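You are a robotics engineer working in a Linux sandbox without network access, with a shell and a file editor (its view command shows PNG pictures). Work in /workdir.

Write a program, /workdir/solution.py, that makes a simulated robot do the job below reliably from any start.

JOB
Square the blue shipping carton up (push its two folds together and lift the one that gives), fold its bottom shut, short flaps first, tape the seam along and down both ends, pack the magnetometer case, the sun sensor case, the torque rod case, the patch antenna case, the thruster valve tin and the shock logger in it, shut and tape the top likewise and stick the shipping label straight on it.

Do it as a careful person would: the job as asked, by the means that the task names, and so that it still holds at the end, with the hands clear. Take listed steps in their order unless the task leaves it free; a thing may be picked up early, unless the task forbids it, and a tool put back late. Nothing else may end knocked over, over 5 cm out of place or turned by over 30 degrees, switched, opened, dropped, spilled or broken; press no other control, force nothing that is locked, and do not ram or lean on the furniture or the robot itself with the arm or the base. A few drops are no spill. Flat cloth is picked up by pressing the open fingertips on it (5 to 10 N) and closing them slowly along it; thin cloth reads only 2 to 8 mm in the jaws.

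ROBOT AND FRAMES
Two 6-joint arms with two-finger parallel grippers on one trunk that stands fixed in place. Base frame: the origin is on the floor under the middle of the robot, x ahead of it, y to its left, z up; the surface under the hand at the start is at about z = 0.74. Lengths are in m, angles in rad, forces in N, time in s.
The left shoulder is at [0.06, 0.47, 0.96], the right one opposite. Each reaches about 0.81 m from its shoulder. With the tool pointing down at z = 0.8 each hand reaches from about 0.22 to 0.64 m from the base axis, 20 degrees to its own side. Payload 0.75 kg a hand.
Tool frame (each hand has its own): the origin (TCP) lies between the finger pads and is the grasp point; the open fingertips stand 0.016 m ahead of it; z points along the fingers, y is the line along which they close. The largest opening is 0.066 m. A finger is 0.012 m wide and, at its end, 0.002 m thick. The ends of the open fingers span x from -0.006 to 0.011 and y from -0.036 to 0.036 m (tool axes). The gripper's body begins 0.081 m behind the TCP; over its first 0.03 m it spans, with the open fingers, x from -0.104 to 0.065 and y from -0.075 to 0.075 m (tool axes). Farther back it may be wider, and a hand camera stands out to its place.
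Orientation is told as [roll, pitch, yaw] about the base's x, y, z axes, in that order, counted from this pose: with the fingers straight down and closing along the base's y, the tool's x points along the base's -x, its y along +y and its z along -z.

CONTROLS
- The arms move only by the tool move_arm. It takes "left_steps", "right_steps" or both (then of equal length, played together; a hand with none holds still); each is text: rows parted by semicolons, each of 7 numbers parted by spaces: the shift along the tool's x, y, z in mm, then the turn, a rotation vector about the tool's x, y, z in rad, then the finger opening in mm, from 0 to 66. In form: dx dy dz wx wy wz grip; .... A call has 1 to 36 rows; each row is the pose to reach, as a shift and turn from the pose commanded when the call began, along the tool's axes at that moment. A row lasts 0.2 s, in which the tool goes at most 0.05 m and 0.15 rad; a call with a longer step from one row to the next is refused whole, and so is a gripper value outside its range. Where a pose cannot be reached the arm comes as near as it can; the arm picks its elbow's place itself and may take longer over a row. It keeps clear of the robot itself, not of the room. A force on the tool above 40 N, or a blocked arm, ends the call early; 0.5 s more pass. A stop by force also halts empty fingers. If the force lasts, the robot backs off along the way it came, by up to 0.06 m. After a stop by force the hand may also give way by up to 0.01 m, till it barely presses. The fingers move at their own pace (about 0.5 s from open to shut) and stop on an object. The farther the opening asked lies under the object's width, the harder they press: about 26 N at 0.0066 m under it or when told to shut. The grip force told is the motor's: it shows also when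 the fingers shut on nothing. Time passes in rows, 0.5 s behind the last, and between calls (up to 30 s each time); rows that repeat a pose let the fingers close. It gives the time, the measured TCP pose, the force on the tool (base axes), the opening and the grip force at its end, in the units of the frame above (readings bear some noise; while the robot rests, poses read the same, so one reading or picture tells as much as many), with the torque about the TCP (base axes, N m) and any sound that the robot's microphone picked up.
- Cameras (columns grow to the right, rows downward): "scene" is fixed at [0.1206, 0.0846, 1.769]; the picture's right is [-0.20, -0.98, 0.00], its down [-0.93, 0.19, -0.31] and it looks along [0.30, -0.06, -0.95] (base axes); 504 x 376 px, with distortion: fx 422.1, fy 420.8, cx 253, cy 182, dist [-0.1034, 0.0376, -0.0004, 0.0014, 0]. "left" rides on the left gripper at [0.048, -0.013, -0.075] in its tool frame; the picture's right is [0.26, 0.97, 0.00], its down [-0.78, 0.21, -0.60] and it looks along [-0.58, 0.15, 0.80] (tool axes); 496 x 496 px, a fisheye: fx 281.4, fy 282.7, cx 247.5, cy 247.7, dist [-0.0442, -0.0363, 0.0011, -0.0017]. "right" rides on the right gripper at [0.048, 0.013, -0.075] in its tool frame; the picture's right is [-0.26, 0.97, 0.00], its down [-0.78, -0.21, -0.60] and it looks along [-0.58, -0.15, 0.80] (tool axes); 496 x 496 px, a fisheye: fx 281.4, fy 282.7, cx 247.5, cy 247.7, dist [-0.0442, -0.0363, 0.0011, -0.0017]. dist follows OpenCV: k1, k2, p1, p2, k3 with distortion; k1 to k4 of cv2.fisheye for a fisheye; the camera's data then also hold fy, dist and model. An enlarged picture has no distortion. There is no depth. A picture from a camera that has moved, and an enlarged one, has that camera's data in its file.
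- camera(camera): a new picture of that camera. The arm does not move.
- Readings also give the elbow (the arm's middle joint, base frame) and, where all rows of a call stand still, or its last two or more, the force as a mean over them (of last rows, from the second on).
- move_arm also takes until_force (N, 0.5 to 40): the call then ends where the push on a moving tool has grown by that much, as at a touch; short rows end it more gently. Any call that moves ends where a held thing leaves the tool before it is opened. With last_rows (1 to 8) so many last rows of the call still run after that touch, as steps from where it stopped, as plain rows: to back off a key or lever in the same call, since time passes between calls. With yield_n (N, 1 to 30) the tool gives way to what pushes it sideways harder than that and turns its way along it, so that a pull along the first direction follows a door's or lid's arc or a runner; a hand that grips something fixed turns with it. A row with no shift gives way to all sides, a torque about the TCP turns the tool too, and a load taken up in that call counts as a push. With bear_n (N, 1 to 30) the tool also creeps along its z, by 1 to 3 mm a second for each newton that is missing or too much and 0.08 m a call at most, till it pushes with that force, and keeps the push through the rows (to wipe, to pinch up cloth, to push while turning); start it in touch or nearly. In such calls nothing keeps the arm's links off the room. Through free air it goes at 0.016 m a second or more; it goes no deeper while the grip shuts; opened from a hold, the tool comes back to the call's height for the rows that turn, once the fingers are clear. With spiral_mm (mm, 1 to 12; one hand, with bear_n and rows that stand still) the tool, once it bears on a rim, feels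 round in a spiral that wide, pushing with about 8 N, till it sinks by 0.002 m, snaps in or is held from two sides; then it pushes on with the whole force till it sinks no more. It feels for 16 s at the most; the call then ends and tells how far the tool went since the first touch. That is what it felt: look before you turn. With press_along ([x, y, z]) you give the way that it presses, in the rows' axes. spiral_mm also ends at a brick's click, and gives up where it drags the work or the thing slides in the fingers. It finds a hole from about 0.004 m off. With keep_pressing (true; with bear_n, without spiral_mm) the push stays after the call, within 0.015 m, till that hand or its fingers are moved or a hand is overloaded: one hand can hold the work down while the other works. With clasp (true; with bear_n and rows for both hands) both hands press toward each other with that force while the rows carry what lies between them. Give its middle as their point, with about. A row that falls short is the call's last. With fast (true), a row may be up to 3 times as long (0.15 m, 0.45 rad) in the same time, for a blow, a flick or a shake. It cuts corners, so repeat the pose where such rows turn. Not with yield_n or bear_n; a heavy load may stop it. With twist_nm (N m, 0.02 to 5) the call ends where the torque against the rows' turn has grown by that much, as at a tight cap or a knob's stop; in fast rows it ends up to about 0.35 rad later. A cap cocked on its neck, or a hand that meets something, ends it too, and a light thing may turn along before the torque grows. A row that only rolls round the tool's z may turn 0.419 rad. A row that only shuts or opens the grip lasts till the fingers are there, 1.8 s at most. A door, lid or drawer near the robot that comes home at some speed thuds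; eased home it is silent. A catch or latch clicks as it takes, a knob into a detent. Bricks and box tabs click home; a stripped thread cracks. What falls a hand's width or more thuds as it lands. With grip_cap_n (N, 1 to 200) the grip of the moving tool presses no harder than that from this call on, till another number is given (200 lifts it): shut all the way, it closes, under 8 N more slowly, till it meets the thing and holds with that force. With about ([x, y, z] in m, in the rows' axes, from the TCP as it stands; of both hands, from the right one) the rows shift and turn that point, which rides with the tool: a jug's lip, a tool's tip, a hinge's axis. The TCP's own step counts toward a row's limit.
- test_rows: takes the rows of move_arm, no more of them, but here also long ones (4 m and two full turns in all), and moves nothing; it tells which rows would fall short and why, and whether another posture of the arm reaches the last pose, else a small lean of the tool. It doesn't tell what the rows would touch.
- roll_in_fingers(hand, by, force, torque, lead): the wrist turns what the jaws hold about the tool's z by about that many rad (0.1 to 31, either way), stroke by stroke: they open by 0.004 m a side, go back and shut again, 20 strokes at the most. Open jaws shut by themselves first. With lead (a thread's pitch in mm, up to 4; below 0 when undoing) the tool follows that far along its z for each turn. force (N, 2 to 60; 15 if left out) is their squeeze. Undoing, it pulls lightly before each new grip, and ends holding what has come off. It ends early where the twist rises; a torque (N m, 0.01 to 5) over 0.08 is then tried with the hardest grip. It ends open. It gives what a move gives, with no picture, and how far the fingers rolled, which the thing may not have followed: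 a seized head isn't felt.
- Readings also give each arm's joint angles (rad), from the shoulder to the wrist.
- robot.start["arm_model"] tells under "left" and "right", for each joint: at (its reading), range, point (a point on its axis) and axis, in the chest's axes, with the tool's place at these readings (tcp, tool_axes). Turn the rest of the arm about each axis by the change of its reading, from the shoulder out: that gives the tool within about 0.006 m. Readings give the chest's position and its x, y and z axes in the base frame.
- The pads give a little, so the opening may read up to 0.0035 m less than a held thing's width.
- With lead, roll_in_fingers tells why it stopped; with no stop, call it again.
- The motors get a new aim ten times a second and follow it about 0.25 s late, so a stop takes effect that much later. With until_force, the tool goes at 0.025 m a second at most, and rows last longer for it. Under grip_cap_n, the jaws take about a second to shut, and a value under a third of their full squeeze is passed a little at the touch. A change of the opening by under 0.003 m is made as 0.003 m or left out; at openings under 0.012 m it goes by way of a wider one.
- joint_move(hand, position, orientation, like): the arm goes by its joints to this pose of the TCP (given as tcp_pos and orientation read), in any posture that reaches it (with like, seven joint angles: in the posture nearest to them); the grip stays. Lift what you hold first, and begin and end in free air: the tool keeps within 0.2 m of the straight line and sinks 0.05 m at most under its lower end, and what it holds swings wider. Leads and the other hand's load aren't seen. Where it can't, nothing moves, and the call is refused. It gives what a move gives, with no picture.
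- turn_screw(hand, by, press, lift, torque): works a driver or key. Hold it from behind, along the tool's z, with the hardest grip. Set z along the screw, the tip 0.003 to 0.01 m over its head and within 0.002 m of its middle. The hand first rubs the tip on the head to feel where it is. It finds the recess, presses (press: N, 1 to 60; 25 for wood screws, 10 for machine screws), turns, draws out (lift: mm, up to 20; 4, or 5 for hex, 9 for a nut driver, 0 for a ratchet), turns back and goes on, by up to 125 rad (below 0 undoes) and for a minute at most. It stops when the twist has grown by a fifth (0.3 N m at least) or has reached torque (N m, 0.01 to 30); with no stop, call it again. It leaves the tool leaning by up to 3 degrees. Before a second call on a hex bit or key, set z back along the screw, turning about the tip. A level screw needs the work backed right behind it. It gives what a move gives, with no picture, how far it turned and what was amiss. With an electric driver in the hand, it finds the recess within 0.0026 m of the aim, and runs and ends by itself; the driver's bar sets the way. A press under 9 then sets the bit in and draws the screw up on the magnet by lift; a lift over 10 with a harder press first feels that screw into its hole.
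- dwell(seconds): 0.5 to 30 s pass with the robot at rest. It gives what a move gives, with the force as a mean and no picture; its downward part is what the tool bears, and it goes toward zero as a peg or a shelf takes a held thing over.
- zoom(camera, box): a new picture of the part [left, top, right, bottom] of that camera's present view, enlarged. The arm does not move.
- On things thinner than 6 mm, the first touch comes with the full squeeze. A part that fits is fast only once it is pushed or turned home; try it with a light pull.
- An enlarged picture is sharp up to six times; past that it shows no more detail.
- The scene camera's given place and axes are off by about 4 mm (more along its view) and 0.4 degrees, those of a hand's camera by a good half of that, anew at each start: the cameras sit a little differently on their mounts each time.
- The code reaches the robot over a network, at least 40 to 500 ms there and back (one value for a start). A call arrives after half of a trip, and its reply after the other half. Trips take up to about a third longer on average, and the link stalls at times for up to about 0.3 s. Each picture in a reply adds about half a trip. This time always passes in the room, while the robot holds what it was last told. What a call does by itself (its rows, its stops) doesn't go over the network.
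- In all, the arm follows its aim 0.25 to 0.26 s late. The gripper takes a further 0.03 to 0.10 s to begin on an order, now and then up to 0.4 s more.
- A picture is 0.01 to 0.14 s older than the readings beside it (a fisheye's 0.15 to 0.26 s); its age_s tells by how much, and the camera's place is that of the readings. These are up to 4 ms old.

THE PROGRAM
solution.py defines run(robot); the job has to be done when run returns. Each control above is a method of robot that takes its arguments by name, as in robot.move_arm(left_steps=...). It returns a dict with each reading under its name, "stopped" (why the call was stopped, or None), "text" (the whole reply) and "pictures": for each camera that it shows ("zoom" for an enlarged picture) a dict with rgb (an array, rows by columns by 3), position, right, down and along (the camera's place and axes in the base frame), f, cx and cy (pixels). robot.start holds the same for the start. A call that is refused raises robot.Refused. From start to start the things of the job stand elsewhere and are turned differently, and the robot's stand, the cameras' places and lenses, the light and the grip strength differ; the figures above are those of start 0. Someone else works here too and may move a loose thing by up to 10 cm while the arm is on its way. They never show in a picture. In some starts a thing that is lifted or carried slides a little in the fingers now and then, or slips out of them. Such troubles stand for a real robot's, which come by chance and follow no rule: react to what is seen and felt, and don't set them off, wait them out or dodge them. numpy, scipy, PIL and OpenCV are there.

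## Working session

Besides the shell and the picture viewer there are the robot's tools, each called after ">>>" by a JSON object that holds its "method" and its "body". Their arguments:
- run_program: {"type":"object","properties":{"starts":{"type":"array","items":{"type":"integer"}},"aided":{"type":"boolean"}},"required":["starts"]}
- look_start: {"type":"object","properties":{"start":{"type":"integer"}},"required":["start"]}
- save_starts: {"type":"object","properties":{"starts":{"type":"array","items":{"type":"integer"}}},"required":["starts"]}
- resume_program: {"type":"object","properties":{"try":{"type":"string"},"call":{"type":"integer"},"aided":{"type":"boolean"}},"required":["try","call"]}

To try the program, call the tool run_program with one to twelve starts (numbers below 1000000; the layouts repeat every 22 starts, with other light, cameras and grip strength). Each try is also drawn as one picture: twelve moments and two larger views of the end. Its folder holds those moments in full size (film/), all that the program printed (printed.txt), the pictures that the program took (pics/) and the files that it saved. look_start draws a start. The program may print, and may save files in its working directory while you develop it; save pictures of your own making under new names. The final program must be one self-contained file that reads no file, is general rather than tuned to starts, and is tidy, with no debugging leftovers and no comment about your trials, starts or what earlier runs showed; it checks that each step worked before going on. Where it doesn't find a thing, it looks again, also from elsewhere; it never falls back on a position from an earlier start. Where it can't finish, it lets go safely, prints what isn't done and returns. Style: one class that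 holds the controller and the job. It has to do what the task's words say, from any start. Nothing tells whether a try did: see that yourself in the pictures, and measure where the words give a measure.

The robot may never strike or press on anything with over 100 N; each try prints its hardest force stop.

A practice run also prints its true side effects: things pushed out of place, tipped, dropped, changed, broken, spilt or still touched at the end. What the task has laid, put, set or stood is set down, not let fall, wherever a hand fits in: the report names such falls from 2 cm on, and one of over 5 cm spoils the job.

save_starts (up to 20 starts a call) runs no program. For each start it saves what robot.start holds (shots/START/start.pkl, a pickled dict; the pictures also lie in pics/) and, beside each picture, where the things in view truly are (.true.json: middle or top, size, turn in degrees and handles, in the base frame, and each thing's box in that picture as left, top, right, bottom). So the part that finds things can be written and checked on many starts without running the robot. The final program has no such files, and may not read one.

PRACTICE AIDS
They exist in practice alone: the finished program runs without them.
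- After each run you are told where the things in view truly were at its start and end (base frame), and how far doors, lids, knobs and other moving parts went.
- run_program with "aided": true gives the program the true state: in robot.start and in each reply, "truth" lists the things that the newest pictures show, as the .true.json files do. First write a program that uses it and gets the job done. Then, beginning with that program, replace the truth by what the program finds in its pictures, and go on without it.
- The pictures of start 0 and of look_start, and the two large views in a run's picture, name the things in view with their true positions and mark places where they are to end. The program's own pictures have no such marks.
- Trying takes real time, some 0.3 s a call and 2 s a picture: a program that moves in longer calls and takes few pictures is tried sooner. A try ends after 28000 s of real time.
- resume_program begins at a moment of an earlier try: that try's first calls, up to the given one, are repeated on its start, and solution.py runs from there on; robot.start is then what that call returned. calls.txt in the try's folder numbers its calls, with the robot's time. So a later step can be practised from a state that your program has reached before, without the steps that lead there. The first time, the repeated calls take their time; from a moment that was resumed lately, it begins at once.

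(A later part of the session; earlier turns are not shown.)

View /tmp/ends163.png

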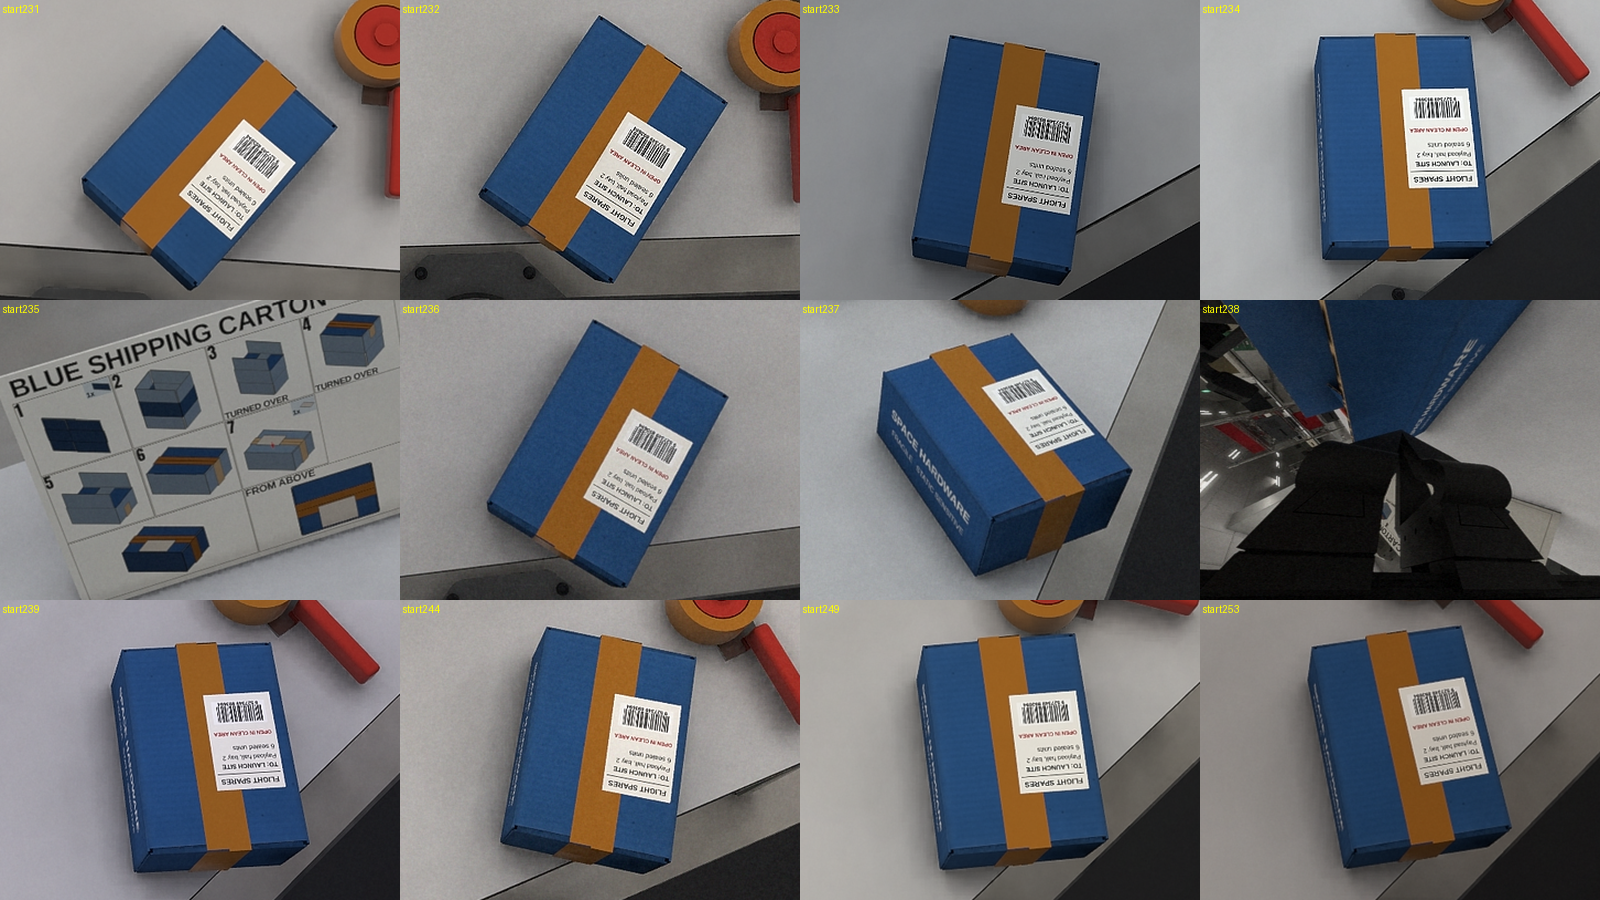

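View /tmp/walls163.png

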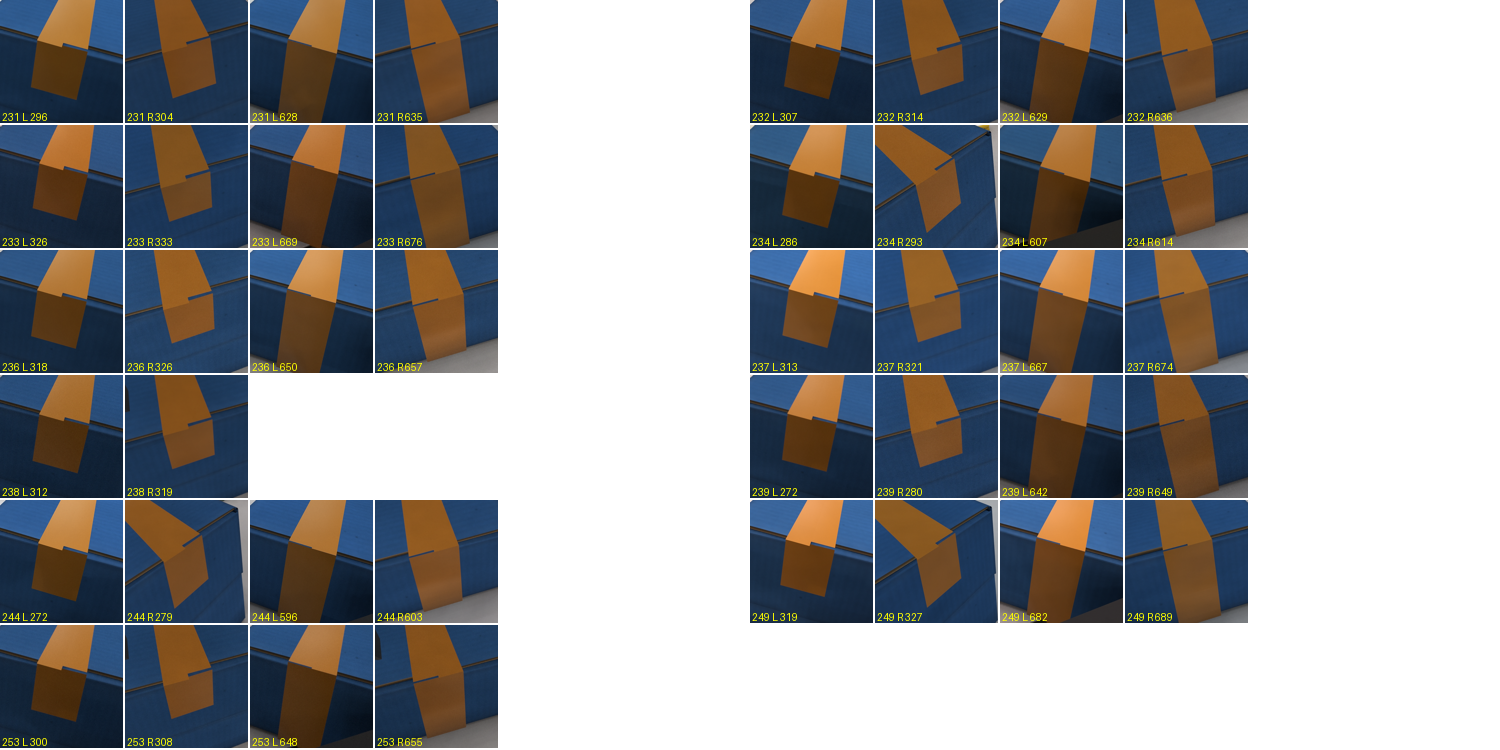

